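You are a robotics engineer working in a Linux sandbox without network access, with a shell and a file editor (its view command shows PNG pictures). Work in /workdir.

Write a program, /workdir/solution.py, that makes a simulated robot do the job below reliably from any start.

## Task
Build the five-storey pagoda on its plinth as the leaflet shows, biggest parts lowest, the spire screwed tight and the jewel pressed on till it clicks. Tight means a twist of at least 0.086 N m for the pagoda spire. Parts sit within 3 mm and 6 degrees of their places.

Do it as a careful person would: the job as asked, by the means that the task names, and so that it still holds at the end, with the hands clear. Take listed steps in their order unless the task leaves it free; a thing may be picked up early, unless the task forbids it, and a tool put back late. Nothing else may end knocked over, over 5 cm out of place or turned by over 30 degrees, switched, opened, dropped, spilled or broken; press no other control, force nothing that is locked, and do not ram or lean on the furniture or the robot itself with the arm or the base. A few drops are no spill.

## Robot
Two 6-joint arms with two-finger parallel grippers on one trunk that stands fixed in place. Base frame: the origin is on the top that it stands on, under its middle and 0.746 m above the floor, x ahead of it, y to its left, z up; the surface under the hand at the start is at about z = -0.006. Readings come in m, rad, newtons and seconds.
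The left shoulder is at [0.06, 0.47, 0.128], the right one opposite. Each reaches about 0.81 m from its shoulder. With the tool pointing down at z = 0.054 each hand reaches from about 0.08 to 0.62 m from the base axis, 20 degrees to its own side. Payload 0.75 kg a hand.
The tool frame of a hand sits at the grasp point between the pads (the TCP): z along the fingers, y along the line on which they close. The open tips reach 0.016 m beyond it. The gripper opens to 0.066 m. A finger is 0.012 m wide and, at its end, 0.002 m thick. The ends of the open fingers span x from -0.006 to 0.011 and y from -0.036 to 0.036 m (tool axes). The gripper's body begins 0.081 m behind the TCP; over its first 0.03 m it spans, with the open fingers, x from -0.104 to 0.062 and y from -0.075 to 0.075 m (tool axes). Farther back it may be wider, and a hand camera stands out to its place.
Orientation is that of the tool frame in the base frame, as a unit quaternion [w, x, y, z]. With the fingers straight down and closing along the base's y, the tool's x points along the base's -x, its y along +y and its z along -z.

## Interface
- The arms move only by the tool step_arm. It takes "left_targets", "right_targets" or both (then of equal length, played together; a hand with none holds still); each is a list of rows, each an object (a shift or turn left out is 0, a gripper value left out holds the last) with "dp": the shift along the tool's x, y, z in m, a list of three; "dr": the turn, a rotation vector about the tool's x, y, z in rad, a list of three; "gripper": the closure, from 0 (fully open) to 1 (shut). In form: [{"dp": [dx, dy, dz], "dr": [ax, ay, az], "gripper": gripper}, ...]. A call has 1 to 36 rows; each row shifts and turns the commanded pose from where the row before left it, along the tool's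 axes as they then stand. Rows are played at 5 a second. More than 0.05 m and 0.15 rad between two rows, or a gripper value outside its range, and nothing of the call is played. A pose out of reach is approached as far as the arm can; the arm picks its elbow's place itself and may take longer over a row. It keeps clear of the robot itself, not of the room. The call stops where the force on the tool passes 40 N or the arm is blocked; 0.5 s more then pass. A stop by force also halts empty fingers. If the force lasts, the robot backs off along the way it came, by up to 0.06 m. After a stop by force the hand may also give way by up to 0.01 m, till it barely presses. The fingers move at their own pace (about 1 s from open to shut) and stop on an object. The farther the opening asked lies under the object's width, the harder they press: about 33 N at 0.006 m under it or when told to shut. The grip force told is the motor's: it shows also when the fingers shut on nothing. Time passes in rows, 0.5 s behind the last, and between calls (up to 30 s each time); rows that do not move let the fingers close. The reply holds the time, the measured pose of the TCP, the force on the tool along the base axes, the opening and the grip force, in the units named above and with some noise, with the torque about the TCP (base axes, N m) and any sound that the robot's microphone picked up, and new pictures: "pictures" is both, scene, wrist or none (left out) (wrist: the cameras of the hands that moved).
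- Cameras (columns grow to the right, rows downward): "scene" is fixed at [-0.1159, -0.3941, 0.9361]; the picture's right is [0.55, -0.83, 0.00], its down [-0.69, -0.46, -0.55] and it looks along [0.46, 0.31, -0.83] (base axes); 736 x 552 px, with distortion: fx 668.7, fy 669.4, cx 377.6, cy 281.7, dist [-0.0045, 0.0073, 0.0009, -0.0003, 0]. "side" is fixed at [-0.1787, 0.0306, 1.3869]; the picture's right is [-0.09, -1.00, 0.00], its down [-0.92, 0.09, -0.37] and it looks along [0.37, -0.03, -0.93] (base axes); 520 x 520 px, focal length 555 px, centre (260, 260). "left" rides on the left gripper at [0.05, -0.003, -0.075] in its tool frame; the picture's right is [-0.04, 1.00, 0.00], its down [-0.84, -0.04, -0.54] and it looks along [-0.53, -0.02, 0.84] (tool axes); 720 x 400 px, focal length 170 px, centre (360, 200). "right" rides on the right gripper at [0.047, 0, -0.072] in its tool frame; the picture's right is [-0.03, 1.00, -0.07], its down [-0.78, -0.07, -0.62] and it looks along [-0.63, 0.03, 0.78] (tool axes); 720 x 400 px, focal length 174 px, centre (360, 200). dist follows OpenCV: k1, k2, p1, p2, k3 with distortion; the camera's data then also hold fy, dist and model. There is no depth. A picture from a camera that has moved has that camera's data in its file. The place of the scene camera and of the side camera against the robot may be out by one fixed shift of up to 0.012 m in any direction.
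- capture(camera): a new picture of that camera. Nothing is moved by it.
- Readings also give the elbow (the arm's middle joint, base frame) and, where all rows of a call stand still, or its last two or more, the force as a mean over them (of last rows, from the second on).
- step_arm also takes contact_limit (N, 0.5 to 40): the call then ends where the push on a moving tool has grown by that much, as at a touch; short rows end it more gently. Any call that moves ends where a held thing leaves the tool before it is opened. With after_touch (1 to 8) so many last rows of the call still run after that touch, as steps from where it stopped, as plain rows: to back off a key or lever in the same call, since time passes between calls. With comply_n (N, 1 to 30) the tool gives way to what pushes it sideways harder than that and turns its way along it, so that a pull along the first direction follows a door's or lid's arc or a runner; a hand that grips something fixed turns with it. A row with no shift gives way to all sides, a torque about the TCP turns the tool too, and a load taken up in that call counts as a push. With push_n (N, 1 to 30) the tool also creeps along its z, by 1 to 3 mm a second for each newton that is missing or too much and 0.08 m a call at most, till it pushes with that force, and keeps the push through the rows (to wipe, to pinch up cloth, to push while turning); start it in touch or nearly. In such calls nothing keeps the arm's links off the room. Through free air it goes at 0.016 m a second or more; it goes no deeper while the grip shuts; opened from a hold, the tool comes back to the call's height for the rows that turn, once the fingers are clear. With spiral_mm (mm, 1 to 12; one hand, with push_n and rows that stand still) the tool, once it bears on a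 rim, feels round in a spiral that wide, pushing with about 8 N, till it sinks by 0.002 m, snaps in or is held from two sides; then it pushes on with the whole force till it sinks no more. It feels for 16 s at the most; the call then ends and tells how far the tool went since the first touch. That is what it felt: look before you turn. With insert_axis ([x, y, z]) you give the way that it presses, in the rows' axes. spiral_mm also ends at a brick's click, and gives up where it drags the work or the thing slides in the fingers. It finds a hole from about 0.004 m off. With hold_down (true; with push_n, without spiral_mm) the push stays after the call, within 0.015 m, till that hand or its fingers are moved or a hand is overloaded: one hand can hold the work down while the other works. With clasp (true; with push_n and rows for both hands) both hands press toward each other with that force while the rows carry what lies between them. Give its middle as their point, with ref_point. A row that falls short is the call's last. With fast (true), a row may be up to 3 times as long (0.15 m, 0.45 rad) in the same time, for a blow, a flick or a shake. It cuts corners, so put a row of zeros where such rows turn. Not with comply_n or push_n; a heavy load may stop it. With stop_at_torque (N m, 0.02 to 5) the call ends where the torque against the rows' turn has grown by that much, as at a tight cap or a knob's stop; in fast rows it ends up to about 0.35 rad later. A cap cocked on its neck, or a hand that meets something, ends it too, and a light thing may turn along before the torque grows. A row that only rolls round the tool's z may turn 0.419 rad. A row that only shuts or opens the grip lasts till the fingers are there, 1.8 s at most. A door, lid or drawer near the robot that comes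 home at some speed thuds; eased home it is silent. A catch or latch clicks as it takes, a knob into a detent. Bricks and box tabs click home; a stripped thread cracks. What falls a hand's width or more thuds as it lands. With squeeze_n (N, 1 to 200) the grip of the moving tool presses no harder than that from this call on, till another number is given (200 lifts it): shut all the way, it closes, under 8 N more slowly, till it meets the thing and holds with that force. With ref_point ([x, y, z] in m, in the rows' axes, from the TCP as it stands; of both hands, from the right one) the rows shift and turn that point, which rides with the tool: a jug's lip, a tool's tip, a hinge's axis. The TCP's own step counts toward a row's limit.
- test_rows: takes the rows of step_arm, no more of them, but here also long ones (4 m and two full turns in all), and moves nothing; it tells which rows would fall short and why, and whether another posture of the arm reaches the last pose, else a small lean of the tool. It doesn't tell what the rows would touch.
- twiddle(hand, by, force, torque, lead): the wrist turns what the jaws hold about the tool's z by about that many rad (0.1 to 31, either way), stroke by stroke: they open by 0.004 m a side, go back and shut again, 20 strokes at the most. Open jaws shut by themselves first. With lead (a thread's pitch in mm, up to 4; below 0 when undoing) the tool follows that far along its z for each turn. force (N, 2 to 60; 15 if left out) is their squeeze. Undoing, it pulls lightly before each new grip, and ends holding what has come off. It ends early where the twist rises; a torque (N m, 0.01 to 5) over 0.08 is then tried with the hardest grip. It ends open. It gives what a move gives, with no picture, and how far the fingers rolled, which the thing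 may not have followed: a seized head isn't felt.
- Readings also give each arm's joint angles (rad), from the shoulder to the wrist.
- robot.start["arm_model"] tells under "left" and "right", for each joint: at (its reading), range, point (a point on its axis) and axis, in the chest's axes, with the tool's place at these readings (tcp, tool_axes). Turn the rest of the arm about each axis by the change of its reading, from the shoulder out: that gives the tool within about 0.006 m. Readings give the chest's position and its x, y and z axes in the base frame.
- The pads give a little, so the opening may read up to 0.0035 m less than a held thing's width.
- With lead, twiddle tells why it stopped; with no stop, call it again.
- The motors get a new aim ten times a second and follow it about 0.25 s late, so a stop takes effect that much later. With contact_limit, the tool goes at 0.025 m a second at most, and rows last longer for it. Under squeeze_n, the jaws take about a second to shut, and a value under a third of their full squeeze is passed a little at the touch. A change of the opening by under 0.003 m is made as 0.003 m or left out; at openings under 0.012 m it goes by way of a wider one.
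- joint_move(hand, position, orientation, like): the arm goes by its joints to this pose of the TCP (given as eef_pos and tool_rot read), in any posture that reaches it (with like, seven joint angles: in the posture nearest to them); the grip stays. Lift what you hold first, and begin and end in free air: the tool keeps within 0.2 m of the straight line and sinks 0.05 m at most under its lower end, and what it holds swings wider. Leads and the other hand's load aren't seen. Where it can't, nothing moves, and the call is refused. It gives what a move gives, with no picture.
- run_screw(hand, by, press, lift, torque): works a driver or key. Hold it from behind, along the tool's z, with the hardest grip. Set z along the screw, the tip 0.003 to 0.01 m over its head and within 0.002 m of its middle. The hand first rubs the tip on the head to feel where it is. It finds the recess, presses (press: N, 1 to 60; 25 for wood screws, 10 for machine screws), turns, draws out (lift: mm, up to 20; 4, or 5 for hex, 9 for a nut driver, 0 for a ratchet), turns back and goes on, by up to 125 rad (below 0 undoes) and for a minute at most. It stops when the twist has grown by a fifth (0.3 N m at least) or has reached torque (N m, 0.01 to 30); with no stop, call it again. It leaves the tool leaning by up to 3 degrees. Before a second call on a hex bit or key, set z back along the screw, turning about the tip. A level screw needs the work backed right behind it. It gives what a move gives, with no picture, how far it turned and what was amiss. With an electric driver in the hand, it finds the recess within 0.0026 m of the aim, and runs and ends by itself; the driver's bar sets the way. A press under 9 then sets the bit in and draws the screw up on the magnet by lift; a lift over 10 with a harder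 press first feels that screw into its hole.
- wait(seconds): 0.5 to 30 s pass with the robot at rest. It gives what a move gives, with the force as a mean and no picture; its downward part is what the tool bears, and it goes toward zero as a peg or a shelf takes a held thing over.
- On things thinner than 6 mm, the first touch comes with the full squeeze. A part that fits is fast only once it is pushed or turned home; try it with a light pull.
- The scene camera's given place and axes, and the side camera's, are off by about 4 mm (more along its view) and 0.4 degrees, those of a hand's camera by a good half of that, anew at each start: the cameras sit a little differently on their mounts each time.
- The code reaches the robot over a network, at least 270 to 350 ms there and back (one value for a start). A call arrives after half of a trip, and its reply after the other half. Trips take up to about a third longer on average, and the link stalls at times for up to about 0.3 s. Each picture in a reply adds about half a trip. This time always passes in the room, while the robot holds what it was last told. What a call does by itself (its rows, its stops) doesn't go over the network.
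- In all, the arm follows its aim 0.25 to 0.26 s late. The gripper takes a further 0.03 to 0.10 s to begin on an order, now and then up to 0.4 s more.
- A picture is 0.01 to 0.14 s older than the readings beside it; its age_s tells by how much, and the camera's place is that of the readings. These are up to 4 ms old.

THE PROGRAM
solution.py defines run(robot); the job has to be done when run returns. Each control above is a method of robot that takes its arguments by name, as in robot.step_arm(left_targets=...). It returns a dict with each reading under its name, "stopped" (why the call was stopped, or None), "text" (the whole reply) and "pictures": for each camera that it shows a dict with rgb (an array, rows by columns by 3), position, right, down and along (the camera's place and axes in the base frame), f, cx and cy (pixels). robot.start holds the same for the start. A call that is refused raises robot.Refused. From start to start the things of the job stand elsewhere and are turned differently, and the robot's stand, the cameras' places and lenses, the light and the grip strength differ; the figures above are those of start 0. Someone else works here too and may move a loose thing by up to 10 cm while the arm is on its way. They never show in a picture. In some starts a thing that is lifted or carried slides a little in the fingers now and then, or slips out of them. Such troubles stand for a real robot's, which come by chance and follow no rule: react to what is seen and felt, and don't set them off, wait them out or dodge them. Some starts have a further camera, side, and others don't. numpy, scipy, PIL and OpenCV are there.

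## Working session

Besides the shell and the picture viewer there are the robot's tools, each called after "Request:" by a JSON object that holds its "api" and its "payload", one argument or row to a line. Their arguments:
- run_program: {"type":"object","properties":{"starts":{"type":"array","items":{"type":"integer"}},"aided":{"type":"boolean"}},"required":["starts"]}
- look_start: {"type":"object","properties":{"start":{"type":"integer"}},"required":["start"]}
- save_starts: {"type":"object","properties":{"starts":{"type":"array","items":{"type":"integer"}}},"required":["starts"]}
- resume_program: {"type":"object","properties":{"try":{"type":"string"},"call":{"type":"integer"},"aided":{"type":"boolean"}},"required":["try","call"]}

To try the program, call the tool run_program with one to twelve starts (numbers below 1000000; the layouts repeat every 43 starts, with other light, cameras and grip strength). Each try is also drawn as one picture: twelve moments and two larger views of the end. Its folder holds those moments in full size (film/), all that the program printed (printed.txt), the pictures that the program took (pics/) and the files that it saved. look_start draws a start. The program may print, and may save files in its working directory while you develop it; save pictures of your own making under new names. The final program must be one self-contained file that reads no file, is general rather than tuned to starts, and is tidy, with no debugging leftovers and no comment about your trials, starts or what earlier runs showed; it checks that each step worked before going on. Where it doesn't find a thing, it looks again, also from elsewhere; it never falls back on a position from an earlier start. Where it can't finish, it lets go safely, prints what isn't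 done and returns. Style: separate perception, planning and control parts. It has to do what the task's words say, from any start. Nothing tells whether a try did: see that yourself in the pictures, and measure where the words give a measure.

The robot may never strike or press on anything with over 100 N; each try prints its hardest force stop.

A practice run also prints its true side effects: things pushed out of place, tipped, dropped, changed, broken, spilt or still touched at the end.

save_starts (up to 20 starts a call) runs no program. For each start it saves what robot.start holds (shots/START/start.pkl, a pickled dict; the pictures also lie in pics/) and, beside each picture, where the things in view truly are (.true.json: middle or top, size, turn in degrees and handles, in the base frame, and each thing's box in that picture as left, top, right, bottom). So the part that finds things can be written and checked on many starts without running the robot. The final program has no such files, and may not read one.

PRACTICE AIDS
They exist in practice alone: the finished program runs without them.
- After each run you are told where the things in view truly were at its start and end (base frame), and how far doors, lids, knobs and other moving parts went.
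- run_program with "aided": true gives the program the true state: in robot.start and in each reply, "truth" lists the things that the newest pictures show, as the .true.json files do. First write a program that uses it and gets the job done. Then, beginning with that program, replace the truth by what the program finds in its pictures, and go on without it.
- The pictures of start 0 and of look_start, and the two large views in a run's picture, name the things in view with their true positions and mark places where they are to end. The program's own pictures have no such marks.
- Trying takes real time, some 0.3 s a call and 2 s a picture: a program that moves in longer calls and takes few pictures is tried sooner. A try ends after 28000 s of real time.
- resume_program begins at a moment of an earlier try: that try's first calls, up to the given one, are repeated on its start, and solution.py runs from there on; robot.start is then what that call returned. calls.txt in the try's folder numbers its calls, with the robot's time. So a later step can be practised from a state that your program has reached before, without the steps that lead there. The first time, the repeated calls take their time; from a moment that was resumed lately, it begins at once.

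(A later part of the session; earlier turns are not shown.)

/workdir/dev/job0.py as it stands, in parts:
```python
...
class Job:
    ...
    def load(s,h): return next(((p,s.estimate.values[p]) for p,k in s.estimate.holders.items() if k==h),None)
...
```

```bash
cd /workdir && cat src/30_estimate.py src/10_shapes.py; cat dev/ed.py dev/pk.py dev/show.py dev/felt.py dev/dbg.py
```

```text
# ======================================================================================================
# Perception: one filter over the kit's scale, the arms' reading errors and the parts' poses
# ======================================================================================================

GROUND_CELL = 0.002
GROUND = np.moveaxis(np.mgrid[-0.1:0.66:GROUND_CELL, -0.62:0.62:GROUND_CELL], 0, -1)


class Filter:
    """An extended Kalman filter over named vectors and poses. A pose's error is a twist in its own axes."""

    def __init__(self, sizes):
        ends = np.cumsum(list(sizes.values()))
        self.slots = {key: slice(end - size, end) for (key, size), end in zip(sizes.items(), ends)}
        self.values, self.cov = {}, np.zeros((ends[-1], ends[-1]))

    def select(self, key):
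        return np.eye(len(self.cov))[self.slots[key]]

    def put(self, key, value, own, slopes=None):
        """Sets a quantity. Its error follows the others' by `slopes` and has the covariance `own` on top."""
        slot = self.slots[key]
        slopes = 0 * self.select(key) if slopes is None else slopes
        shared = slopes @ self.cov
        self.cov[slot], self.cov[:, slot] = shared, shared.T
        self.cov[slot, slot] = shared @ slopes.T + own
        self.values[key] = value

    def doubt(self, slopes):
        return slopes @ self.cov @ slopes.T

    def update(self, slopes, information, pull):
        gain = self.cov @ slopes.T @ np.linalg.inv(np.eye(len(pull)) + information @ self.doubt(slopes))
        step = gain @ pull
        self.cov = self.cov - gain @ information @ slopes @ self.cov
        carry = np.eye(len(step))
        for key, value in self.values.items():
            slot = self.slots[key]
            if value.ndim == 2:
                self.values[key] = value @ twist(step[slot])
                carry[slot, slot] = adjoint(inverse(twist(step[slot])))
            else:
                self.values[key] = value + step[slot]
        self.cov = carry @ (self.cov + self.cov.T) @ carry.T / 2


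class Estimate:
    """Where the hands, their cameras and the parts truly are."""

    ERRORS = {"offset": [0.02, 0.01, 0.015, 0.04, 0.03, 0.04], "base": [0.005] * 3 + [0.004, 0.004, 1e-4]}

    def __init__(self, start):
        sizes = {"scale": 1, **{part: 6 for part in PARTS}}
        for hand in HANDS:
            sizes.update({(hand, name): len(sd) for name, sd in self.ERRORS.items()})
            sizes.update({(hand, "mount"): 6, (hand, "play"): 6})
        self.filter = Filter(sizes)
        self.values = self.filter.values
        self.links = {hand: Linkage(start, hand) for hand in HANDS}
        self.joints, self.gaps, self.holders, self.tower, self.fastened = {}, {}, {}, [], set()
        self.fixtures = {hand: (ARM_FOOT, shift(link.foot * [1, 1, 0])) for hand, link in self.links.items()}
        self.fixtures["mast"] = MAST, np.eye(4)
        self.felt = np.zeros(GROUND.shape[:2], bool)
        self.filter.put("scale", np.array([1.02]), np.array([[0.03 ** 2]]))
        self.read(start)
        for hand in HANDS:
            for name, sd in self.ERRORS.items():
                self.filter.put((hand, name), np.zeros(len(sd)), np.diag(sd) ** 2)
            shot = start["pictures"][hand]
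            camera = frame_of_axes([shot["right"], shot["down"], shot["along"]], shot["position"])
            mount = inverse(self.links[hand].forward(self.joints[hand])) @ camera
            self.filter.put((hand, "mount"), mount, spread([1.5, 1.5, 3], 0.25))

    def read(self, reply):
        for hand in HANDS:
            joints = self.links[hand].read(reply)
            kept = np.exp(-2 * norm(joints - self.joints[hand])) if hand in self.joints else 0
            key = hand, "play"  # what the error model misses; it fades as the posture changes
            self.filter.put(key, kept * self.values.get(key, np.zeros(6)), (1 - kept ** 2) * spread(0.35, 0.12),
                            kept * self.filter.select(key))
            self.joints[hand], self.gaps[hand] = joints, reply[f"{hand}_finger_gap"]

    @property
    def scale(self):
        return self.values["scale"][0]

    @property
    def sized(self):
        return np.diag([self.scale] * 3 + [1])

    @property
    def table(self):
        return self.values[PLINTH][2, 3] if PLINTH in self.values else 0.0

    @property
    def boards(self):
        """The ground cells that a board covers: its felt and the rim round that. The arms' mats are as blue."""
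        mats = [(np.abs(GROUND - link.foot[:2] + [0.1, 0]) < [0.21, 0.11]).all(-1) for link in self.links.values()]
        cells = binary_erosion(self.felt & ~np.any(mats, 0), iterations=2).astype(np.uint8)
        for patch in cv2.findContours(cells, cv2.RETR_EXTERNAL, cv2.CHAIN_APPROX_SIMPLE)[0]:
            cv2.fillConvexPoly(cells, cv2.convexHull(patch), 1)
        return binary_dilation(cells, iterations=4)

    def held_by(self, hand):
        return next((part for part, holder in self.holders.items() if holder == hand), None)

    def known(self):
        return [part for part in PARTS if part in self.values]

    def loose(self):
        return [part for part in self.known() if part not in self.tower and part not in self.holders]

    def tool_and_slopes(self, hand, joints=None):
        joints, select = self.joints[hand] if joints is None else joints, self.filter.select
        pose, by_joint = self.links[hand].jacobian(joints + self.values[hand, "offset"])
        slopes = by_joint @ select((hand, "offset"))
        slopes += adjoint(inverse(pose)) @ select((hand, "base"))
        return (twist(self.values[hand, "base"]) @ pose @ twist(self.values[hand, "play"]),
                slopes + select((hand, "play")))

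    def pose_and_slopes(self, key):
        """The pose in the base frame of a part or a camera mount, and how its error follows the state's."""
        own, slopes = self.values[key], self.filter.select(key)
        hand = self.holders.get(key) if key in PARTS else key[0]
        if hand is None:
            return own, slopes
        tool, tool_slopes = self.tool_and_slopes(hand)
        return tool @ own, slopes + adjoint(inverse(own)) @ tool_slopes

    def tool(self, hand, joints=None):
        return self.tool_and_slopes(hand, joints)[0]

    def pose(self, key):
        return self.pose_and_slopes(key)[0]

    def middle(self, part):
        return apply(self.pose(part), part.shape.middle * self.scale)

    def camera(self, hand):
        return self.pose((hand, "mount"))

    def joints_for(self, hand, tool):
        """The readings at which the hand truly stands at `tool`, or None."""
        goal = inverse(twist(self.values[hand, "base"])) @ tool @ inverse(twist(self.values[hand, "play"]))
        true = self.links[hand].solve(goal)
        return None if true is None else true - self.values[hand, "offset"]

    def sighting(self, hand, part):
        """The pose in which a hand's camera should see a part, and how its error follows the state's."""
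        camera, camera_slopes = self.pose_and_slopes((hand, "mount"))
        pose, slopes = self.pose_and_slopes(part)
        seen = inverse(camera) @ pose
        slopes = slopes - adjoint(inverse(seen)) @ camera_slopes
        slopes[:3] += inverse(seen)[:3, 3:] / self.scale @ self.filter.select("scale")
        return seen, slopes

    def weigh(self, fit, slopes, noise):
        """Softens a fit's evidence by the noise of the shape models. Gives it with its surprise (chi squared)."""
        soften = np.linalg.inv(np.eye(6) + fit.information @ noise)
        information, pull = soften @ fit.information, soften @ fit.pull
        doubt = self.filter.doubt(slopes) + 1e-3 * noise
        tight, loose = (np.linalg.inv(information + np.linalg.inv(cov)) for cov in (doubt, doubt + spread(5, 10)))
        return information, pull, pull @ (loose - tight) @ pull

    def locate(self, part, pose):
        """Notes a newly found part. The plinth stands level on the table and begins the tower."""
        self.holders.pop(part, None)
        if part is PLINTH:
            level = frame(turn(Z * heading(pose[:, 0])), [*pose[:2, 3], self.table])
            self.filter.put(part, level, spread([50, 50, 10], [0.1, 0.1, 30]))
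            self.tower = [part]
        else:
            self.filter.put(part, pose, spread(10, 15))

    def loosen(self, part, own):
        self.filter.put(part, self.values[part], own, self.filter.select(part))

    def unsettle(self, part):
        if part in self.tower:
            self.shake_tower(slide=50)
        else:
            self.loosen(part, spread(10, 15))

    def forget(self, part):
        self.holders.pop(part, None)
        self.values.pop(part, None)

    def attach(self, part, hand, in_hand, own):
        """Notes that a hand holds a part; the covariance `own` is in the tool's axes."""
        self.filter.put(part, in_hand, adjoint(inverse(in_hand)) @ own @ adjoint(inverse(in_hand)).T)
        self.holders[part] = hand
        self.fastened.discard(part)

    def let_slide(self, hand):
        """Allows for a held part having crept along the pads."""
        part = self.held_by(hand)
        if part:
            back = adjoint(inverse(self.values[part]) @ shift(0.01 * Z))
            self.loosen(part, back @ spread([0.3, 0.02, 0.3], [0.05, 0.5, 0.05]) @ back.T)

    def release(self, part, own):
        pose, slopes = self.pose_and_slopes(part)
        self.holders.pop(part)
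        self.filter.put(part, pose, own, slopes)

    def expect_on_tower(self, part, own):
        """Supposes that a part rests on the tower's top, give or take the covariance `own`."""
        pose, slopes = self.pose_and_slopes(self.tower[-1])
        resting = self.seat() @ shift(Z * part.proud)
        self.filter.put(part, resting, own, adjoint(inverse(resting) @ pose) @ slopes)

    def count_in(self, part):
        """Adds a part to the tower if it has been seen where it belongs."""
        off = inverse(self.seat()) @ self.pose(part)
        if norm(apply(off, part.shape.middle)[:2]) < 2.5 * MM and abs(off[2, 3] - part.proud) < 3 * MM:
            self.expect_on_tower(part, spread([0.3, 0.3, 1 if part.round else 0.3], 0.5))
            self.tower.append(part)
        return part in self.tower

    def daylight(self, part):
        """How far a part of the tower stands over its seat."""
        under = self.tower[self.tower.index(part) - 1]
        return self.pose(part)[2, 3] - self.pose(under)[2, 3] - under.seat * self.scale

    def shake_tower(self, slide=1.0, wind=0.5):
        """Allows for the tower having slid as a whole under a touch, and for the play in each of its joints."""
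        for level, base in enumerate(self.tower):
            push = sum(self.filter.select(part).T @ adjoint(inverse(self.values[part]) @ self.values[base])
                       for part in self.tower[level:])
            own = (spread([0.15, 0.15, 0.02], [0.03, 0.03, wind]) if level
                   else spread([slide, slide, 0.02], [0.01, 0.01, slide]))
            self.filter.cov += push @ own @ push.T

    def winding(self, part):
        """How far a square part of the tower is turned against the plinth."""
        return wrap(heading(self.pose(part)[:, 0]) - heading(self.pose(PLINTH)[:, 0]), np.pi / 2)

    def wind_tower(self, top):
        """Expects the tower to be wound evenly within its play, with the top roof at the angle `top`."""
        squares = [part for part in self.tower if not part.round]
        for part, share in zip(squares, np.linspace(0, 1, len(squares))):
            self.values[part] = self.values[part] @ spin(Z * (top * share - self.winding(part)))
        self.shake_tower(wind=0.8)

    def seat(self, yaw=0.0):
        """Where the next part belongs: on the tower's top, square with the plinth but for `yaw`."""
        top = self.tower[-1]
        return frame(turn(Z * (heading(self.pose(PLINTH)[:, 0]) + (0 if top.round else self.winding(top)) + yaw)),
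                     apply(self.pose(top), Z * top.seat * self.scale))
# ======================================================================================================
# The kit: shapes at their nominal size, z up, origin in the middle of the foot
# ======================================================================================================

RED, WOOD, STONE, TILE, BRASS, STEEL, HOLE, PAPER, FELT, FINGER, ROBOT, ROOM = range(12)


class Shape:
    """A union of convex pieces, each given as (corners in mm, material). `plainness` tells from an edge's ends
    and material how plainly it shows in pictures, from 0 to 1."""

    def __init__(self, pieces, plainness=lambda ends, material: 1):
        planes, edges, faces, weights, self.firsts, self.corners = [], [], [], [], [], []
        self.materials = np.array([material for _, material in pieces])
        for corners, material in pieces:
            corners = np.array(corners, float) * MM
            hull = ConvexHull(corners)
            _, first, face = np.unique(hull.equations[:, :3].round(4) + 0.0, axis=0,
                                       return_index=True, return_inverse=True)
            for i, k in np.argwhere(face[:, None] < face[hull.neighbors]):
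                ends = corners[np.delete(hull.simplices[i], k)]
                if plainness(ends, material):
                    weights.append(plainness(ends, material))
                    edges.append([*ends, corners.mean(0)])
                    faces.append([len(planes) + face[i], len(planes) + face[hull.neighbors[i, k]], material])
            self.firsts.append(len(planes))
            self.corners.append(corners)
            planes.extend(hull.equations[first])
        self.planes, self.plainness = np.array(planes), np.array(weights, float)
        self.edges, self.faces = np.reshape(edges, (-1, 3, 3)), np.reshape(faces, (-1, 3)).astype(int)
        self.points = np.vstack(self.corners)
        self.middle = (self.points.min(0) + self.points.max(0)) / 2
        self.radius = norm(self.points - self.middle, axis=1).max()

    def hit(self, origin, rays):
        """Depth and material of each ray's first hit; infinite depth where it misses."""
        slope = rays @ self.planes[:, :3].T + 1e-12
        depth = -(self.planes[:, :3] @ origin + self.planes[:, 3]) / slope
        entry = np.maximum.reduceat(np.where(slope < 0, depth, -np.inf), self.firsts, axis=1)
        leave = np.minimum.reduceat(np.where(slope > 0, depth, np.inf), self.firsts, axis=1)
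        entry = np.where((entry < leave) & (entry > 0), entry, np.inf)
        return entry.min(1), self.materials[entry.argmin(1)]

    def distance(self, points):
        """Roughly how far each point lies outside; negative inside."""
        heights = points @ self.planes[:, :3].T + self.planes[:, 3]
        return np.maximum.reduceat(heights, self.firsts, axis=1).min(1)


@functools.lru_cache(maxsize=64)
def skin(shape):
    """Points all over a shape."""
    spacing = np.clip(shape.radius / 10, 0.004, 0.02)
    points = [np.linspace(a, b, int(norm(b - a) / spacing) + 2) for a, b, _ in shape.edges]
    lines = [np.arange(low, high, 1.5 * spacing) for low, high in zip(shape.points.min(0), shape.points.max(0))]
    grid = np.array(box(*lines))
    return np.vstack([*points, grid[np.abs(shape.distance(grid) + spacing / 2) < spacing / 2]])


def square(*levels):
    """Corners of a square solid from (width, height) levels."""
    return [(x * w / 2, y * w / 2, z) for w, z in levels for x in (-1, 1) for y in (-1, 1)]


def lathe(*levels, sides=16):
    """Corners of a round solid from (diameter, height) levels."""
    angles = np.arange(sides) * 2 * np.pi / sides
    grow = 1 / (1 + np.cos(np.pi / sides))
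    return [(grow * d * np.cos(a), grow * d * np.sin(a), z) for d, z in levels for a in angles]


def box(*ranges):
    return list(itertools.product(*ranges))


class Part:
    """One piece of the kit. `seat` is the height at which the next piece sits on it, `hold` the
    (width, lowest, highest) of the stretch that the fingers take, `bulk` a plain body for clearances, and
    `proud` how far over its place it rests before it is fastened."""

    def __init__(self, name, kind, shape, bulk, seat, hold, proud=0):
        self.name, self.kind, self.shape = name, kind, shape
        self.bulk = Shape([(corners, ROOM) for corners in bulk])
        self.seat, self.proud = seat * MM, proud * MM
        self.hold_width, self.hold_low, self.hold_high = np.array(hold) * MM
        self.width = 2 * shape.points[:, 0].max()
        self.height = shape.points[:, 2].max()
        self.round = kind in ("spire", "jewel")


def make_plinth():
    steps = [square((120, 0), (120, 10)), square((97.4, 10), (97.4, 19))]
    peg = square((27.2, 19), (27.2, 26.1), (23.4, 28.7))
    shape = Shape([(steps[0], STONE), (steps[1], STONE), (peg, WOOD)])
    return Part("plinth", "plinth", shape, steps + [peg], 19, (27.2, 19, 26))


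def make_storey(rank, size):
    width, height, peg_width = 53.5 - 5.57 * rank, 20.1 if rank else 27.8, 24.23 - 3.25 * rank
    top = height + (27.4 if rank < 4 else 17.4)
    body = square((width, 0), (width, height))
    peg = square((peg_width, height), (peg_width, top - 2.6), (peg_width - 3.8, top))
    pieces = [(body, RED), (peg, WOOD)]
    if rank == 4:
        pieces.append((lathe((4.8, top), (4.8, 50.2), sides=8), STEEL))

    def plainness(ends, _):
        return 1 if ends[:, 2].min() > 0 else 0.3  # the walls are broken up by doors and windows

    return Part(f"{size} storey", "storey", Shape(pieces, plainness), [corners for corners, _ in pieces],
                height, (peg_width, height, top - 2.6))


def make_roof(rank, size):
    eave, collar = 59.6 - 4.625 * rank, (51.9, 46.3, 40.8, 35.3, 26.2)[rank]
    hole = 24.57 - 3.24 * rank
    balcony = square((collar, 11.3), (collar, 18.55))
    pieces = [(balcony, RED), (square((hole, 18.5), (hole, 18.6)), HOLE)]
    marks = (-1, -0.75, -0.4, 0.4, 0.75, 1)
    for side, span in itertools.product(range(4), zip(marks, marks[1:])):
        wedge = [(r, r * u, z) for u in span for r, z in
                 ((eave, 3.7 * abs(u) ** 3), (eave, 2.9 + 3.7 * abs(u) ** 3), (collar / 2, 1), (collar / 2, 10.6))]
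        pieces.append((np.array(wedge) @ turn(Z * side * np.pi / 2), TILE))

    def plainness(ends, material):
        on_rim = np.abs(ends[:, :2]).max(1).min() > 0.99 * eave * MM
        return 0.3 * on_rim if material == TILE else 1  # eaves are easily taken for their shadows

    skirt = square((2 * eave, 0), (2 * eave, 4), (collar, 11))
    return Part(f"{size} roof", "roof", Shape(pieces, plainness), [skirt, balcony], 18.55, (collar, 11.65, 18.55))


def make_spire():
    pieces = [lathe((20, 0), (20, 11.3), (12.5, 15.2)), lathe((4.7, 15), (4.7, 67), (3, 68.4), sides=8)]
    for ring in range(9):
        diameter, low = 17.1 - 0.55 * ring, 19.8 + 4.535 * ring
        pieces.append(lathe((diameter, low), (diameter, low + 2.1)))
    pieces.append(lathe((10.9, 59.9), (10.9, 61.7)))
    bulk = lathe((20, 0), (20, 11), (12, 61.7), (4, 68.4), sides=8)
    return Part("spire", "spire", Shape([(piece, BRASS) for piece in pieces]), [bulk], 61.7, (16.3, 22, 34), 2.5)


def make_jewel():
    levels = (10.5, 0), (12.4, 3), (12.7, 7), (12.4, 11), (9.4, 14), (0.8, 18.3)
    shape = Shape([(lathe(*levels), BRASS)])
    return Part("jewel", "jewel", shape, [lathe(*levels, sides=8)], 18, (12.7, 3, 11), 1.3)


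SIZES = ("biggest", "big", "medium", "small", "smallest")
PLINTH, SPIRE, JEWEL = make_plinth(), make_spire(), make_jewel()
STOREYS = [make_storey(*entry) for entry in enumerate(SIZES)]
ROOFS = [make_roof(*entry) for entry in enumerate(SIZES)]
PARTS = [PLINTH, *itertools.chain(*zip(STOREYS, ROOFS)), SPIRE, JEWEL]  # in the leaflet's order


@functools.lru_cache(maxsize=8)
def make_fingers(gap):
    """Both fingers in the axes of the tool: the pointed blades and, roughly, the brackets behind them."""
    waist = box((-17.8,), (4.7, 17.2), (-30,)) + box((18.1,), (4.7, 22.45), (-30,))
    blade = box((-0.95, 8.86), (0, 1.66), (16.5,)) + waist
    root = waist + box((-25,), (6.7, 24), (-50,)) + box((21,), (6, 29), (-44,))
    bracket = box((-25, 23), (6, 40), (-85, -43)) + box((27,), (6, 40), (-62, -49))
    return Shape([((corners + Y * gap / MM / 2) * [1, side, 1], material) for side in (-1, 1)
                  for corners, material in ((blade, FINGER), (root, ROBOT), (bracket, ROBOT))],
                 lambda ends, material: ends[:, 2].max() > 0)


BOARD_HEIGHT = 7.6 * MM
LEAFLET = Shape([(box((0, 193), (-210, 210), (0,)) + box((186, 193), (-210, 210), (265,)), PAPER)])
MAST = Shape([(lathe((85, 0), (85, 70), sides=8), ROBOT),
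              (lathe((50, 70), sides=8) + box((-140, -60), (-25, 25), (500,)), ROBOT)])
ARM_FOOT = Shape([(lathe((190, -6), (190, 5), sides=8), ROBOT), (box((-200, 0), (-60, 60), (0, 60)), ROBOT),
                  (lathe((155, 0), (155, 70), (100, 150), sides=8), ROBOT)])
import glob
def ed(key,*pairs):
    f=glob.glob('/workdir/src/%s*.py'%key)[0]; s=open(f).read()
    for a,b in zip(pairs[::2],pairs[1::2]):
        assert s.count(a)==1,(key,s.count(a),a); s=s.replace(a,b)
    open(f,'w').write(s)
def span(key,a,b,new):
    "replace from a up to (not including) b"
    f=glob.glob('/workdir/src/%s*.py'%key)[0]; s=open(f).read(); assert s.count(a)==1,(key,s.count(a),a); i=s.index(a); j=s.index(b,i+1) if b else len(s)
    open(f,'w').write(s[:i]+new+s[j:])
from du import *
import gzip
def pk(run,n):
    E,h,shot,g,w,focus=pickle.load(gzip.open(glob.glob('/workdir/runs/%s/v%03d.pk'%(run,n))[0])); shot['rgb']=cv2.imdecode(shot['rgb'],1)
    return Sight(E,h,Picture(shot,g,w)),focus
from pk import *
ims=[]
for a in sys.argv[1:]:
    if 'start' in a: run=a; continue
    n=int(a); S,f=pk(run,n); S.follow_all(f); im=draw(S.picture,S.things(),1); cv2.putText(im,run[9:]+':'+str(n),(4,14),0,.5,(255,255,0)); ims.append(im[:300])
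save('s.png',grid(ims,2))
from pk import *
ims=[]
for d in sorted(glob.glob('/workdir/runs/%s_start*'%sys.argv[1])):
    i=int(d.split('start')[1]); f=sorted(glob.glob(d+'/v*.pk'))[-1]; E=pickle.load(gzip.open(f))[0]
    im=np.full((*E.felt.shape,3),230,np.uint8); im[E.boards]=(255,200,100); im[E.felt]=(60,60,200); T=truth(i%43)
    for n in ('storey board','roof board'):
        t=T[n]; c=np.array(box((-.5,.5),(-.5,.5)))[[0,1,3,2]]*t['size'][:2]@turn(-Z*t['yaw']*DEG)[:2,:2]+t['centre'][:2]+(E.middle(PLINTH)-T['pagoda plinth']['centre'])[:2]
        cv2.polylines(im,[((c-GROUND[0,0])/GROUND_CELL).round().astype(np.int32)[:,::-1]],True,(0,160,0))
    im=im[::-1,::-1][40:].copy(); cv2.putText(im,str(i),(5,15),0,.5,(0,0,0)); ims.append(im[:,80:])
save('s.png',grid(ims[:9],3))
from pk import *
run,n=sys.argv[1],int(sys.argv[2]); names=sys.argv[3].split(',')
S,f=pk(run,n); S.follow_all(f); E=S.estimate; parts=[p for p in PARTS if short(p) in names]
print(E.camera(S.hand)[:3,3],E.table,S.picture.table_warmth)
of=S.picture.fit; ims=[]
def fit(shape,start,doubt,others=(),scale=1,rounds=9):
    r=of(shape,start,doubt,others,scale,rounds); p=[p for p in PARTS if p.shape is shape][0]
    if r:
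        W=E.camera(S.hand)@r.pose; print('   ',short(p),'q %.2f n %d'%(r.quality,r.count),W[:3,3]*1000,'tilt %.0f head %.0f'%(angle(W[:3,2],Z)/DEG,heading(W[:3,2])/DEG))
        im=shot(S,p,150,r.pose); cv2.putText(im,'%.2f'%r.quality,(2,146),0,.45,(0,255,255)); ims.append(im)
    return r
S.picture.fit=fit
for sp in S.spots(parts[0],parts)[:int(sys.argv[4]) if len(sys.argv)>4 else 9]:
    print(sp*1000); r=S.recognise(sp,parts,parts); print('  ->',r and short(r[1]))
if ims: save('s.png',grid(ims[:40],8))
```

```bash
cd /workdir && ls runs | tail -12; grep -n "" runs/037_start51/say.txt | awk -F: '$1>0' | grep -A28 -m1 "STEP put the jewel" | cut -c1-220; python3 -c "
import json
for s in (8,5):
    T=json.load(open('shots/%d/pics/000_scene.true.json'%s))
    T=T if isinstance(T,list) else T.get('things',T)
    for t in T:
        if any(k in t.get('name','') for k in ('jewel','board','tray','mat')): print(s,{k:v for k,v in t.items() if k!='box'})
"
```

```text
035_start5
036_start29
037_start47
037_start48
037_start51
037_start54
037_start65
037_start72
037_start76
037_start80
037_start81
037_start82
319:524 STEP put the jewel on 0 t 1280.0
320:528 look r  |  UNSEEN
321:528 search je[-0.  -5.5  2.4] 90/90 | not
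322:531 look r je:8/0 | je[-0.1 -5.8  2.8] 89/90
323:531 search je[-0.1 -5.8  2.8] 89/90 | not
324:533 permits True
325:533 pick (np.float64(2.4), 'right', 60, 25, False)
326:536 look r je:8/6 | je[ 0.5 -5.4  1.7] 89/90
327:536 search | not
328:537 settle [-0.5  0.1 -1.5 -5.9 -1.9 -0.8] b 0.4
329:538 look r je:8/1 | je[ 0.6 -5.3  1.5] 88/90
330:538 search | not
331:539 settle [-1.9 -0.6 -6.3 -8.1 -1.  -6.4] b 20.8
332:539 PRINT Trying to put the jewel on: the fingers didn't get down to the jewel.
333:539 STEP free the hands t 1323.0
334:541 STEP put the jewel on 1 t 1327.1
335:544 look r sp:7/4 | sp[ 0.8 -5.2  0.5] 0/0
336:546 look r sp:8/3 | sp[ 0.6 -5.1  0.6] 0/0
337:549 look r  |  UNSEEN
338:549 search je[-0.1 -5.2  1.9] 92/90 | not
339:551 look r st0:9/0 je:9/0 | je[-0.  -5.7  2.5] 93/90
340:551 search je[-0.  -5.7  2.5] 93/90 | not
341:553 permits True
342:553 pick (np.float64(2.7), 'right', 60, 25, False)
343:556 look r je:8/2 | je[ 0.3 -5.4  1.7] 92/90
344:556 search | not
345:557 settle [-1.  -0.5  0.2 -1.3 -4.9 -1.6] b 0.3
346:558 look r je:9/1 | je[ 0.5 -5.4  1.7] 92/90
347:558 search | not
8 {'name': 'spire jewel', 'centre': [0.2, -0.325, 0.002], 'size': [0.013, 0.013, 0.018], 'yaw': -71.0, 'tilt': 90, 'foot_top_z': [-0.006, 0.01]}
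8 {'name': 'storey board', 'centre': [0.32, -0.177, 0.004], 'size': [0.273, 0.254, 0.015], 'yaw': -90.0, 'tilt': 0, 'foot_top_z': [-0.004, 0.011]}
8 {'name': 'roof board', 'centre': [0.362, 0.306, 0.0], 'size': [0.298, 0.288, 0.008], 'yaw': -96.0, 'tilt': 0, 'foot_top_z': [-0.004, 0.004]}
5 {'name': 'spire jewel', 'centre': [0.107, -0.36, 0.005], 'size': [0.013, 0.013, 0.019], 'yaw': -126.0, 'tilt': 90, 'foot_top_z': [-0.004, 0.013]}
5 {'name': 'storey board', 'centre': [0.284, -0.274, 0.006], 'size': [0.279, 0.26, 0.015], 'yaw': -107.0, 'tilt': 0, 'foot_top_z': [-0.002, 0.014]}
5 {'name': 'roof board', 'centre': [0.368, 0.217, 0.002], 'size': [0.297, 0.261, 0.008], 'yaw': -109.0, 'tilt': 0, 'foot_top_z': [-0.002, 0.006]}
```

```bash
cd /workdir/dev && python3 show.py 037_start51 528 531 536 538 037_start47 54 && ls ../runs/037_start47/v*.pk | sed 's/.*\/v//;s/.pk//' | tr '\n' ' '; sed -n 40,75p ../runs/037_start47/say.txt | cut -c1-200
```

```text
37 search st1[-4.6 -3.  -0.3] 1/0 | not st0 st2 st3 st4 ro0 ro1 ro2 ro3 ro4
37 scale 1.028 {'left': array([1.16, 1.17, 1.31]), 'right': array([0.93, 0.99, 1.08])} {'left': np.float64(0.32303428649902344), 'right': np.float64(0.35474348068237305)} pl[-1.8 -1.4  0.9] 0/0; st0[-
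37 leaflet [ 0.6  -0.11 -0.  ] -96.0 {'name': 'pagoda leaflet', 'centre': [0.601, -0.098, 0.13], 'size': [0.42, 0.193, 0.265], 'yaw': -95.0, 'tilt': 0, 'foot_top_z': [-0.003, 0.262]}
37 STEP put the biggest storey on 0 t 144.9
39 permits True
39 pick (np.float64(1.5), 'right', 0, 41, False)
43 look r st0:9/5 pl:9/3 st4:8/0 sp:8/1 st2:9/2 st3:7/0 st1:8/1 | st0[-4.9 -0.7 -1.1] 10/11
43 search st0[-4.9 -0.7 -1.1] 10/11 st1[-4.4 -3.2 -0.2] 0/0 st2[-3.8 -2.2 -0.5] 1/0 st3[-2.9 -1.2  0.2] 1/0 st4[-4.  -0.4 -0.5] 1/0 | not ro0 ro1 ro2 ro3 ro4
44 settle [ 0.1  0.5  0.7 -0.2 -3.3  5.3] b -0.9
45 look r st0:7/4 pl:8/1 st4:6/0 sp:8/0 st2:8/0 st3:7/0 st1:7/0 | st0[-4.9 -0.8 -1. ] 11/11
45 search st0[-4.9 -0.8 -1. ] 11/11 st1[-4.4 -3.2 -0.1] 0/0 st2[-3.8 -2.3 -0.4] 1/0 st3[-2.8 -1.2  0.2] 1/0 st4[-4.  -0.4 -0.3] 1/0 | not ro0 ro1 ro2 ro3 ro4
51 settle [ 0.3  0.8  0.7  1.  -1.9  5. ] b -3.0
53 PRINT Trying to put the biggest storey on: the biggest storey slipped out of the fingers.
53 STEP free the hands t 178.1
55 STEP put the biggest storey on 1 t 182.9
58 look r pl:9/7 ro1:9/4 ro2:8/3 | pl[-1.6 -1.6  0.8] 0/0
60 look r pl:9/4 ro4:9/5 ro2:9/2 ro1:7/0 ro3:8/2 | pl[-1.7 -1.6  1. ] 0/0
62 look r pl:9/4 ro4:8/2 st4:8/1 st3:8/0 |  UNSEEN
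62 search | not st0
64 look r pl:9/2 ro4:9/0 st2:9/1 st1:8/0 st4:8/0 |
64 search st1[-4.2 -3.4 -0.6] 0/0 st2[-3.8 -2.5 -0.8] 1/0 st4[-4.  -0.6 -0.7] 1/0 ro4[-3.4 -2.4 -0.1] 0/0 | not st0 st3 ro0 ro1 ro2 ro3
66 look r pl:9/2 st4:8/0 st3:9/0 |  UNSEEN
66 search | not st0
68 look r pl:8/3 ro4:9/1 st2:9/2 st4:9/1 st3:9/1 |
68 search st2[-3.7 -2.6 -1. ] 1/0 st3[-2.9 -1.4 -0.3] 1/0 st4[-4.1 -0.7 -0.8] 1/0 ro4[-3.4 -2.5 -0.3] 0/0 | not st0 st1 ro0 ro1 ro2 ro3
70 look r ro4:8/0 sp:9/1 st2:8/2 st1:8/0 st3:7/1 |
70 search st1[-4.1 -3.4 -0.8] 0/0 st2[-3.8 -2.5 -0.9] 1/0 st3[-2.9 -1.4 -0.3] 1/0 ro4[-3.3 -2.5 -0.3] 0/0 | not st0 st4 ro0 ro1 ro2 ro3
72 look r  |
72 search | not st0 st1 st2 st3 st4 ro0 ro1 ro2 ro3 ro4
74 look r pl:8/4 ro4:10/1 st1:9/1 st2:9/1 st3:8/0 st4:6/1 |
74 search st1[-4.3 -3.4 -0.8] 0/0 st2[-4.  -2.5 -0.8] 1/0 st3[-3.  -1.4 -0.3] 1/0 st4[-4.  -0.9 -0.6] 1/0 ro4[-3.3 -2.5 -0.4] 0/0 | not st0 ro0 ro1 ro2 ro3
77 look r st4:7/17 st3:8/3 |
77 search st3[-2.9 -1.3 -0.2] 1/0 st4[-3.9 -0.9 -0.3] 1/0 | not st0 st1 st2 ro0 ro1 ro2 ro3 ro4
79 look r ro4:9/1 sp:9/2 st1:8/0 st2:8/1 st4:8/0 |
79 search st1[-4.2 -3.3 -0.4] 0/0 st2[-4.  -2.4 -0.4] 1/0 st4[-3.9 -0.9 -0.2] 1/0 ro4[-3.2 -2.4 -0.2] 0/0 | not st0 st3 ro0 ro1 ro2 ro3
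81 look r pl:9/2 ro2:8/1 ro1:9/2 |Traceback (most recent call last):
  File "/workdir/dev/show.py", line 5, in <module>
    n=int(a); S,f=pk(run,n); S.follow_all(f); im=draw(S.picture,S.things(),1); cv2.putText(im,run[9:]+':'+str(n),(4,14),0,.5,(255,255,0)); ims.append(im[:300])
                  ~~^^^^^^^
  File "/workdir/dev/pk.py", line 4, in pk
    E,h,shot,g,w,focus=pickle.load(gzip.open(glob.glob('/workdir/runs/%s/v%03d.pk'%(run,n))[0])); shot['rgb']=cv2.imdecode(shot['rgb'],1)
                                             ~~~~~~~~~~~~~~~~~~~~~~~~~~~~~~~~~~~~~~~~~~~~~~^^^
IndexError: list index out of range
```

View /workdir/view/s.png

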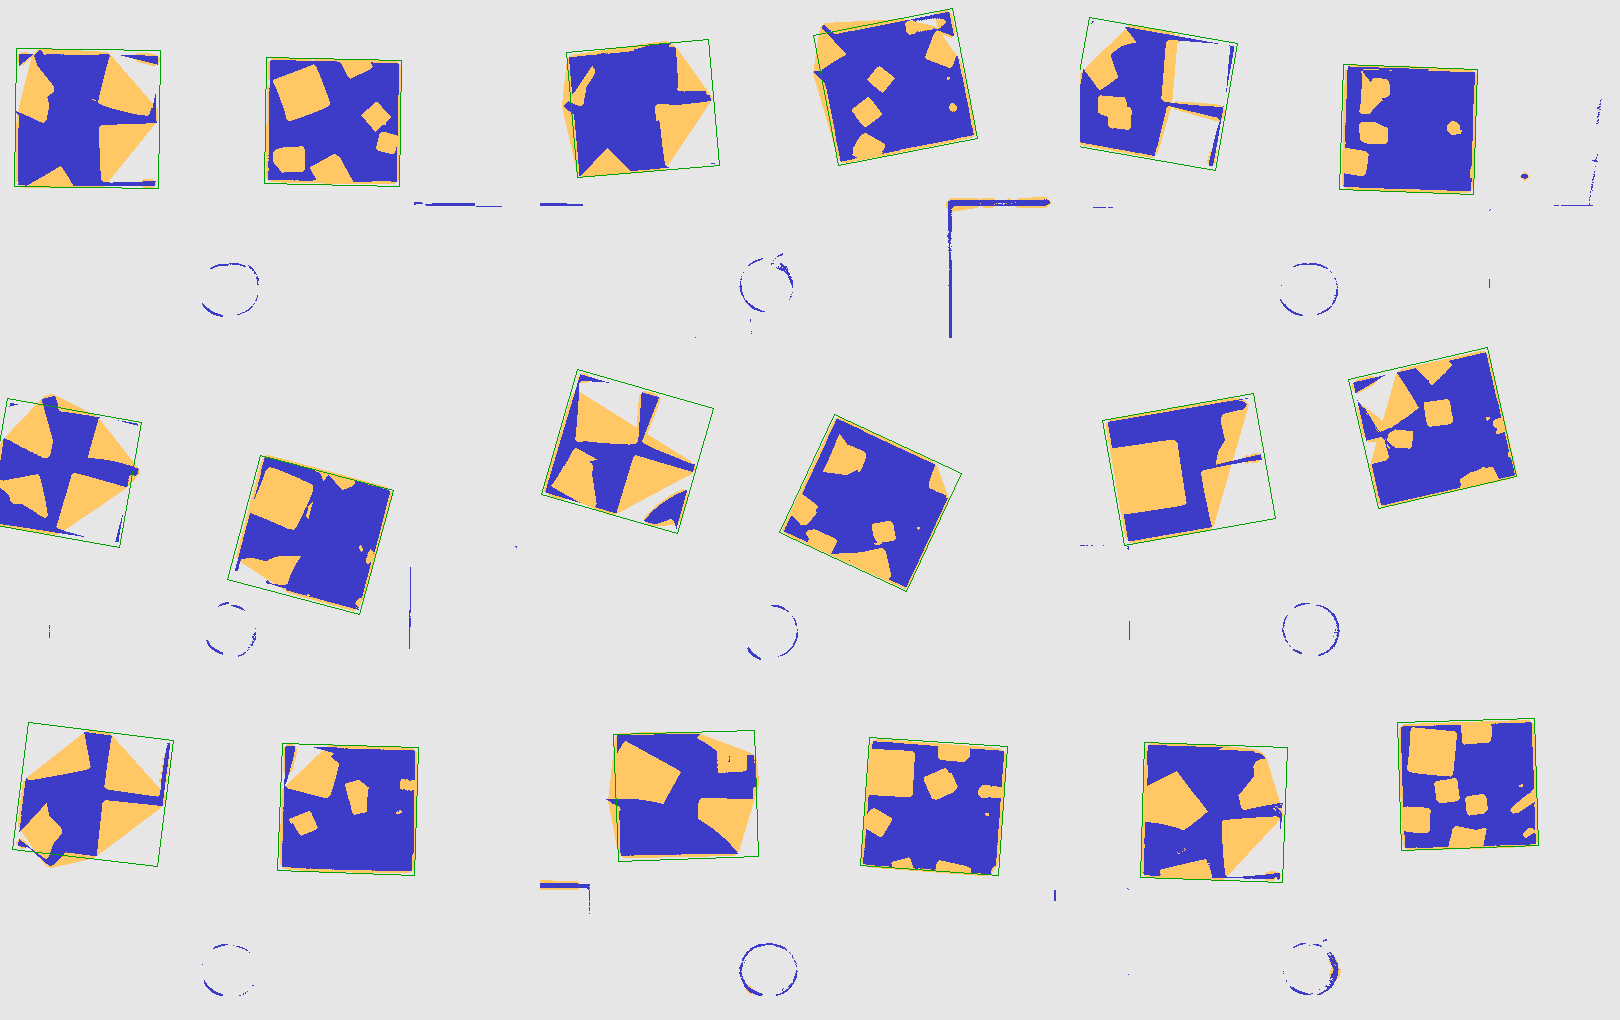

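```bash
cd /workdir/dev && python3 show.py 037_start51 528 531 536 538 037_start47 45 62 66 70
```

```text
(no output)
```

View /workdir/view/s.png

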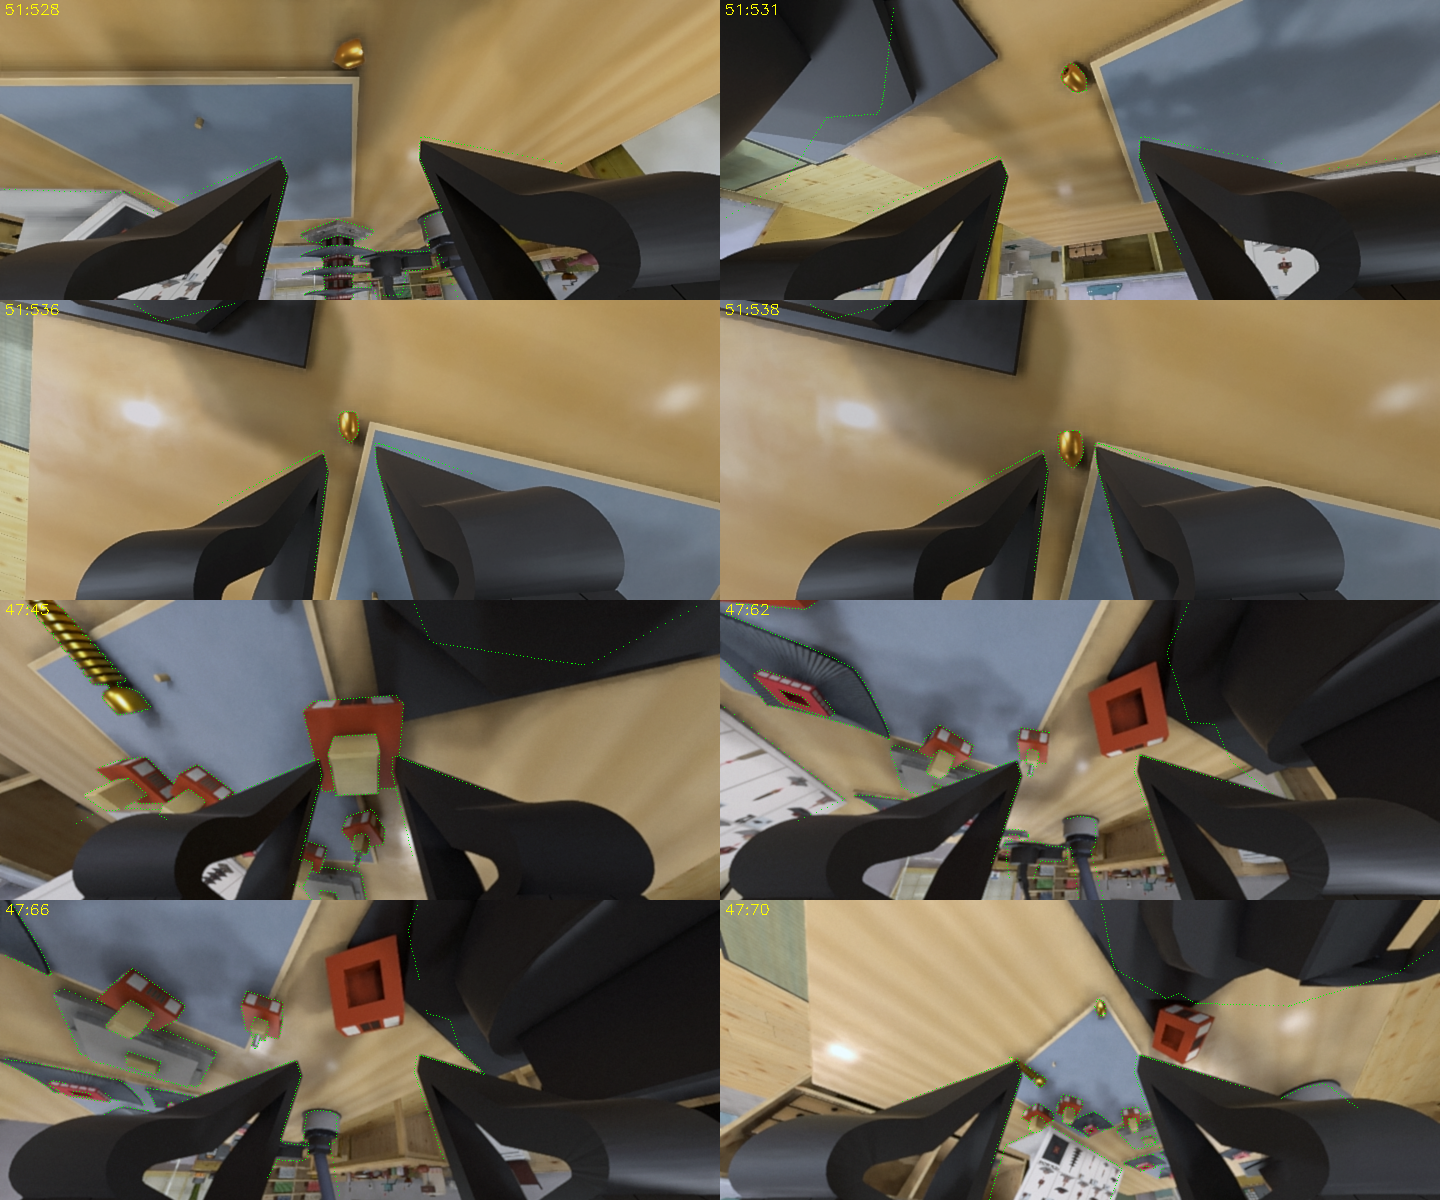

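```bash
cd /workdir/dev && cat du.py rig.py | head -80; grep -A22 -m1 "STEP put the jewel" ../runs/037_start48/say.txt | grep -v permits| cut -c1-160;  grep -E "pick|PRINT|settle" ../runs/037_start48/say.txt | tail -32 | cut -c1-140
```

```text
import sys,os; os.environ['OMP_NUM_THREADS']=os.environ['OPENBLAS_NUM_THREADS']='1'; sys.path[:0]=['/workdir','/workdir/dev']
from lib import *; import lib
from tools_sheet import load,truth,save,grid,zoom,rd,crop
import pickle,time,glob
np.set_printoptions(precision=2,suppress=True,linewidth=200)
def tname(p): return {'plinth':'pagoda plinth','spire':'pagoda spire','jewel':'spire jewel'}.get(p.name) or p.name.replace(' ',' pagoda ')
BY={p.name:p for p in PARTS}
def draw(pic,things,z=2,only=None,cols=None):
    im=zoom(np.clip(pic.rgb,0,255).astype(np.uint8),z)
    for i,(s,M) in enumerate(things):
        if only is not None and i not in only: continue
        o=pic.outline(s,M,things[:i]+things[i+1:],3/z)
        u=np.round((pic.project(apply(M,o.points))+0.5)*z-0.5).astype(int)
        im[u[:,1],u[:,0]]=cols[i] if cols else (0,255,0)
    return im
def campose(p): return frame_of_axes([p['right'],p['down'],p['along']],p['position'])
def tpose(t,part,s):
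    R=turn(Z*t['yaw']*DEG); return frame(R,np.array(t['centre'])-[0,0,part.height*s/2])
def short(p): return p.kind[:2]+(str((STOREYS+ROOFS).index(p)%5) if p.kind in('storey','roof') else '')
def shot(S,p,size=220,pose=None):
    E=S.estimate; M=(inverse(E.camera(S.hand))@E.pose(p) if pose is None else pose)@E.sized; pic=S.picture
    u=pic.project(apply(M,p.shape.points)); c=(u.min(0)+u.max(0))/2; w=min(400,np.ptp(u,axis=0).max()*1.3+10); z=size/w
    im=cv2.warpAffine(np.clip(pic.rgb,0,255).astype(np.uint8),np.c_[np.eye(2)*z,size/2-c*z],(size,size),flags=cv2.INTER_CUBIC)
    o=pic.outline(p.shape,M,S.things([p]),4/z); v=np.clip(((pic.project(apply(M,o.points))-c)*z+size/2).round().astype(int),0,size-1); im[v[:,1],v[:,0]]=(0,255,0)
    cv2.putText(im,short(p)+' %.2f/%d'%S.seen.get(p,(0,0)),(2,12),0,.45,(255,255,0)); return im
import copyreg
def _part(n): return BY[n]
copyreg.pickle(Part,lambda p:(_part,(p.name,)))
import sys,os,pickle,time; sys.path[:0]=['/workdir/dev']
from du import *
class Proxy:
    "counts calls, keeps truth"
    def __init__(s,robot): s.r=robot; s.start=robot.start; s.Refused=robot.Refused; s.n=0; s.T={t['name']:t for t in robot.start.get('truth',[])}; s.f=open('trace.txt','a')
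    def __getstate__(s): return dict(n=s.n,T=s.T)
    def __setstate__(s,d): s.__dict__.update(d)
    def __getattr__(s,k):
        if k.startswith('_') or k=='r': raise AttributeError(k)
        def f(**kw):
            t0=time.time(); r=getattr(s.r,k)(**kw); t1=time.time(); tt='[%.1f+%.1f]'%(t0-s.__dict__.get('t',t0),t1-t0); s.t=t1; s.n+=1; s.T.update({t['name']:t for t in r.get('truth',[])}); s.last=r
            ex={a:b for a,b in r.items() if not a.startswith(('left_','right_','chest')) and 'joints allow' not in a and a not in ('text','truth','pictures','time_s') and b is not None}
            h=kw.get('hand') or ('left' if 'left_targets' in kw else 'right')
            print(s.n,tt,r.get('time_s'),k[:4],h[0],len(kw.get(h+'_targets',[])),{a:b for a,b in kw.items() if 'targets' not in a},*[r.get(h+x) for x in ('_eef_pos','_ft_force','_wrist_torque','_finger_gap','_grip_force')],ex,file=s.f,flush=True); s.ex=ex
            return r
        return f
def keep(name,px,*obj): pickle.dump((px,obj),open(name+'.ck','wb')); print('CK',name,px.n)
def restore(path,robot):
    px,obj=pickle.load(open('/workdir/runs/'+path+'.ck','rb')); n,T=px.n,px.T; px.__init__(robot); px.n=n; px.T={**T,**px.T}; return (px,*obj)
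653 STEP put the jewel on 0 t 1483.5
656 look r ro4:7/6 ro3:10/0 ro2:9/1 ro1:9/1 ro0:9/0 pl:9/2 sp:8/2 |
656 search | not
659 look r ro0:7/1 ro1:6/0 pl:9/1 st0:8/0 sp:8/0 |  UNSEEN
659 search | not je
661 look r ro0:7/0 ro1:9/0 pl:9/3 st0:7/0 |  UNSEEN
661 search | not je
663 look r ro1:7/1 st0:7/0 |  UNSEEN
663 search | not je
665 look r ro2:10/1 ro3:8/0 ro4:8/2 ro0:9/0 pl:9/0 sp:9/1 |
665 search | not
667 look r ro0:7/3 ro1:8/1 pl:8/2 ro2:8/4 |  UNSEEN
667 search | not je
669 look r  |  UNSEEN
669 search | not je
672 look l ro1:10/0 ro0:6/0 ro3:6/6 ro4:7/3 pl:7/10 sp:7/0 |
672 search | not
674 look l ro0:7/10 |  UNSEEN
674 search | not je
677 look l  |  UNSEEN
677 search | not je
680 look r ro0:9/1 ro1:8/1 ro2:7/0 pl:10/3 |
680 search | not
746 PRINT Trying to put the jewel on: the fingers didn't get down to the jewel.
777 pick (np.float64(6.8), 'right', -40, 33, array([ 0.11, -0.25,  0.01]))
781 settle [-0.2  1.3 -0.3 -1.4 -0.1 -1.5] b -1.5
783 settle [-3.8 -3.8 -8.   0.3 11.5 13.5] b 38.2
783 PRINT Trying to put the jewel on: the fingers didn't get down to the jewel.
814 pick (np.float64(6.1), 'right', 37, 33, array([ 0.11, -0.25,  0.01]))
819 settle [ 0.7  0.3  0.2  1.7 -0.1 -3. ] b -1.9
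821 settle [-2.4 -3.8 -8.   2.5  9.2 17.2] b 36.1
821 PRINT Trying to put the jewel on: the fingers didn't get down to the jewel.
859 pick (np.float64(6.8), 'right', 28, 33, array([ 0.11, -0.24,  0.01]))
863 settle [-0.3  0.2 -0.7 -2.  -1.8  4.1] b 0.0
865 settle [-2.8 -3.7 -8.5 -0.1  8.2 17.6] b 36.1
865 PRINT Trying to put the jewel on: the fingers didn't get down to the jewel.
881 pick None
881 PRINT Trying to put the jewel on: the fingers can't get at the jewel.
913 pick (np.float64(6.8), 'right', -36, 33, array([ 0.11, -0.24,  0.01]))
919 settle [-0.1 -0.3 -0.8 -1.  -0.6 -2.6] b -3.8
921 settle [-3.  -4.4 -6.8 -1.8 10.8  8.8] b 31.3
921 PRINT Trying to put the jewel on: the fingers didn't get down to the jewel.
945 pick (np.float64(6.9), 'right', 38, 33, array([ 0.12, -0.25,  0.01]))
949 settle [-0.1  0.7 -1.6  5.   0.4 -8.4] b -0.8
951 settle [-2.8 -3.9 -8.4  3.7 11.2 14. ] b 37.5
951 PRINT Trying to put the jewel on: the fingers didn't get down to the jewel.
979 pick (np.float64(6.7), 'right', -43, 33, array([ 0.11, -0.24,  0.01]))
983 settle [ 0.1 -1.  -1.3  1.9 -1.2  6.6] b -0.4
985 settle [-1.8 -3.4 -7.8  3.1  6.7  6.7] b 30.6
985 PRINT Trying to put the jewel on: the fingers didn't get down to the jewel.
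1014 pick (np.float64(7.1), 'right', -46, 33, array([ 0.17, -0.31,  0.01]))
1018 settle [-0.  -0.7 -0.5 -2.1 -0.7 -1.1] b -0.9
1020 settle [-2.6 -3.7 -8.1 -1.   7.1  7.7] b 27.1
1020 PRINT Trying to put the jewel on: the fingers didn't get down to the jewel.
1023 PRINT Not done: put the jewel on; press the jewel till it clicks; inspect the pagoda.
```

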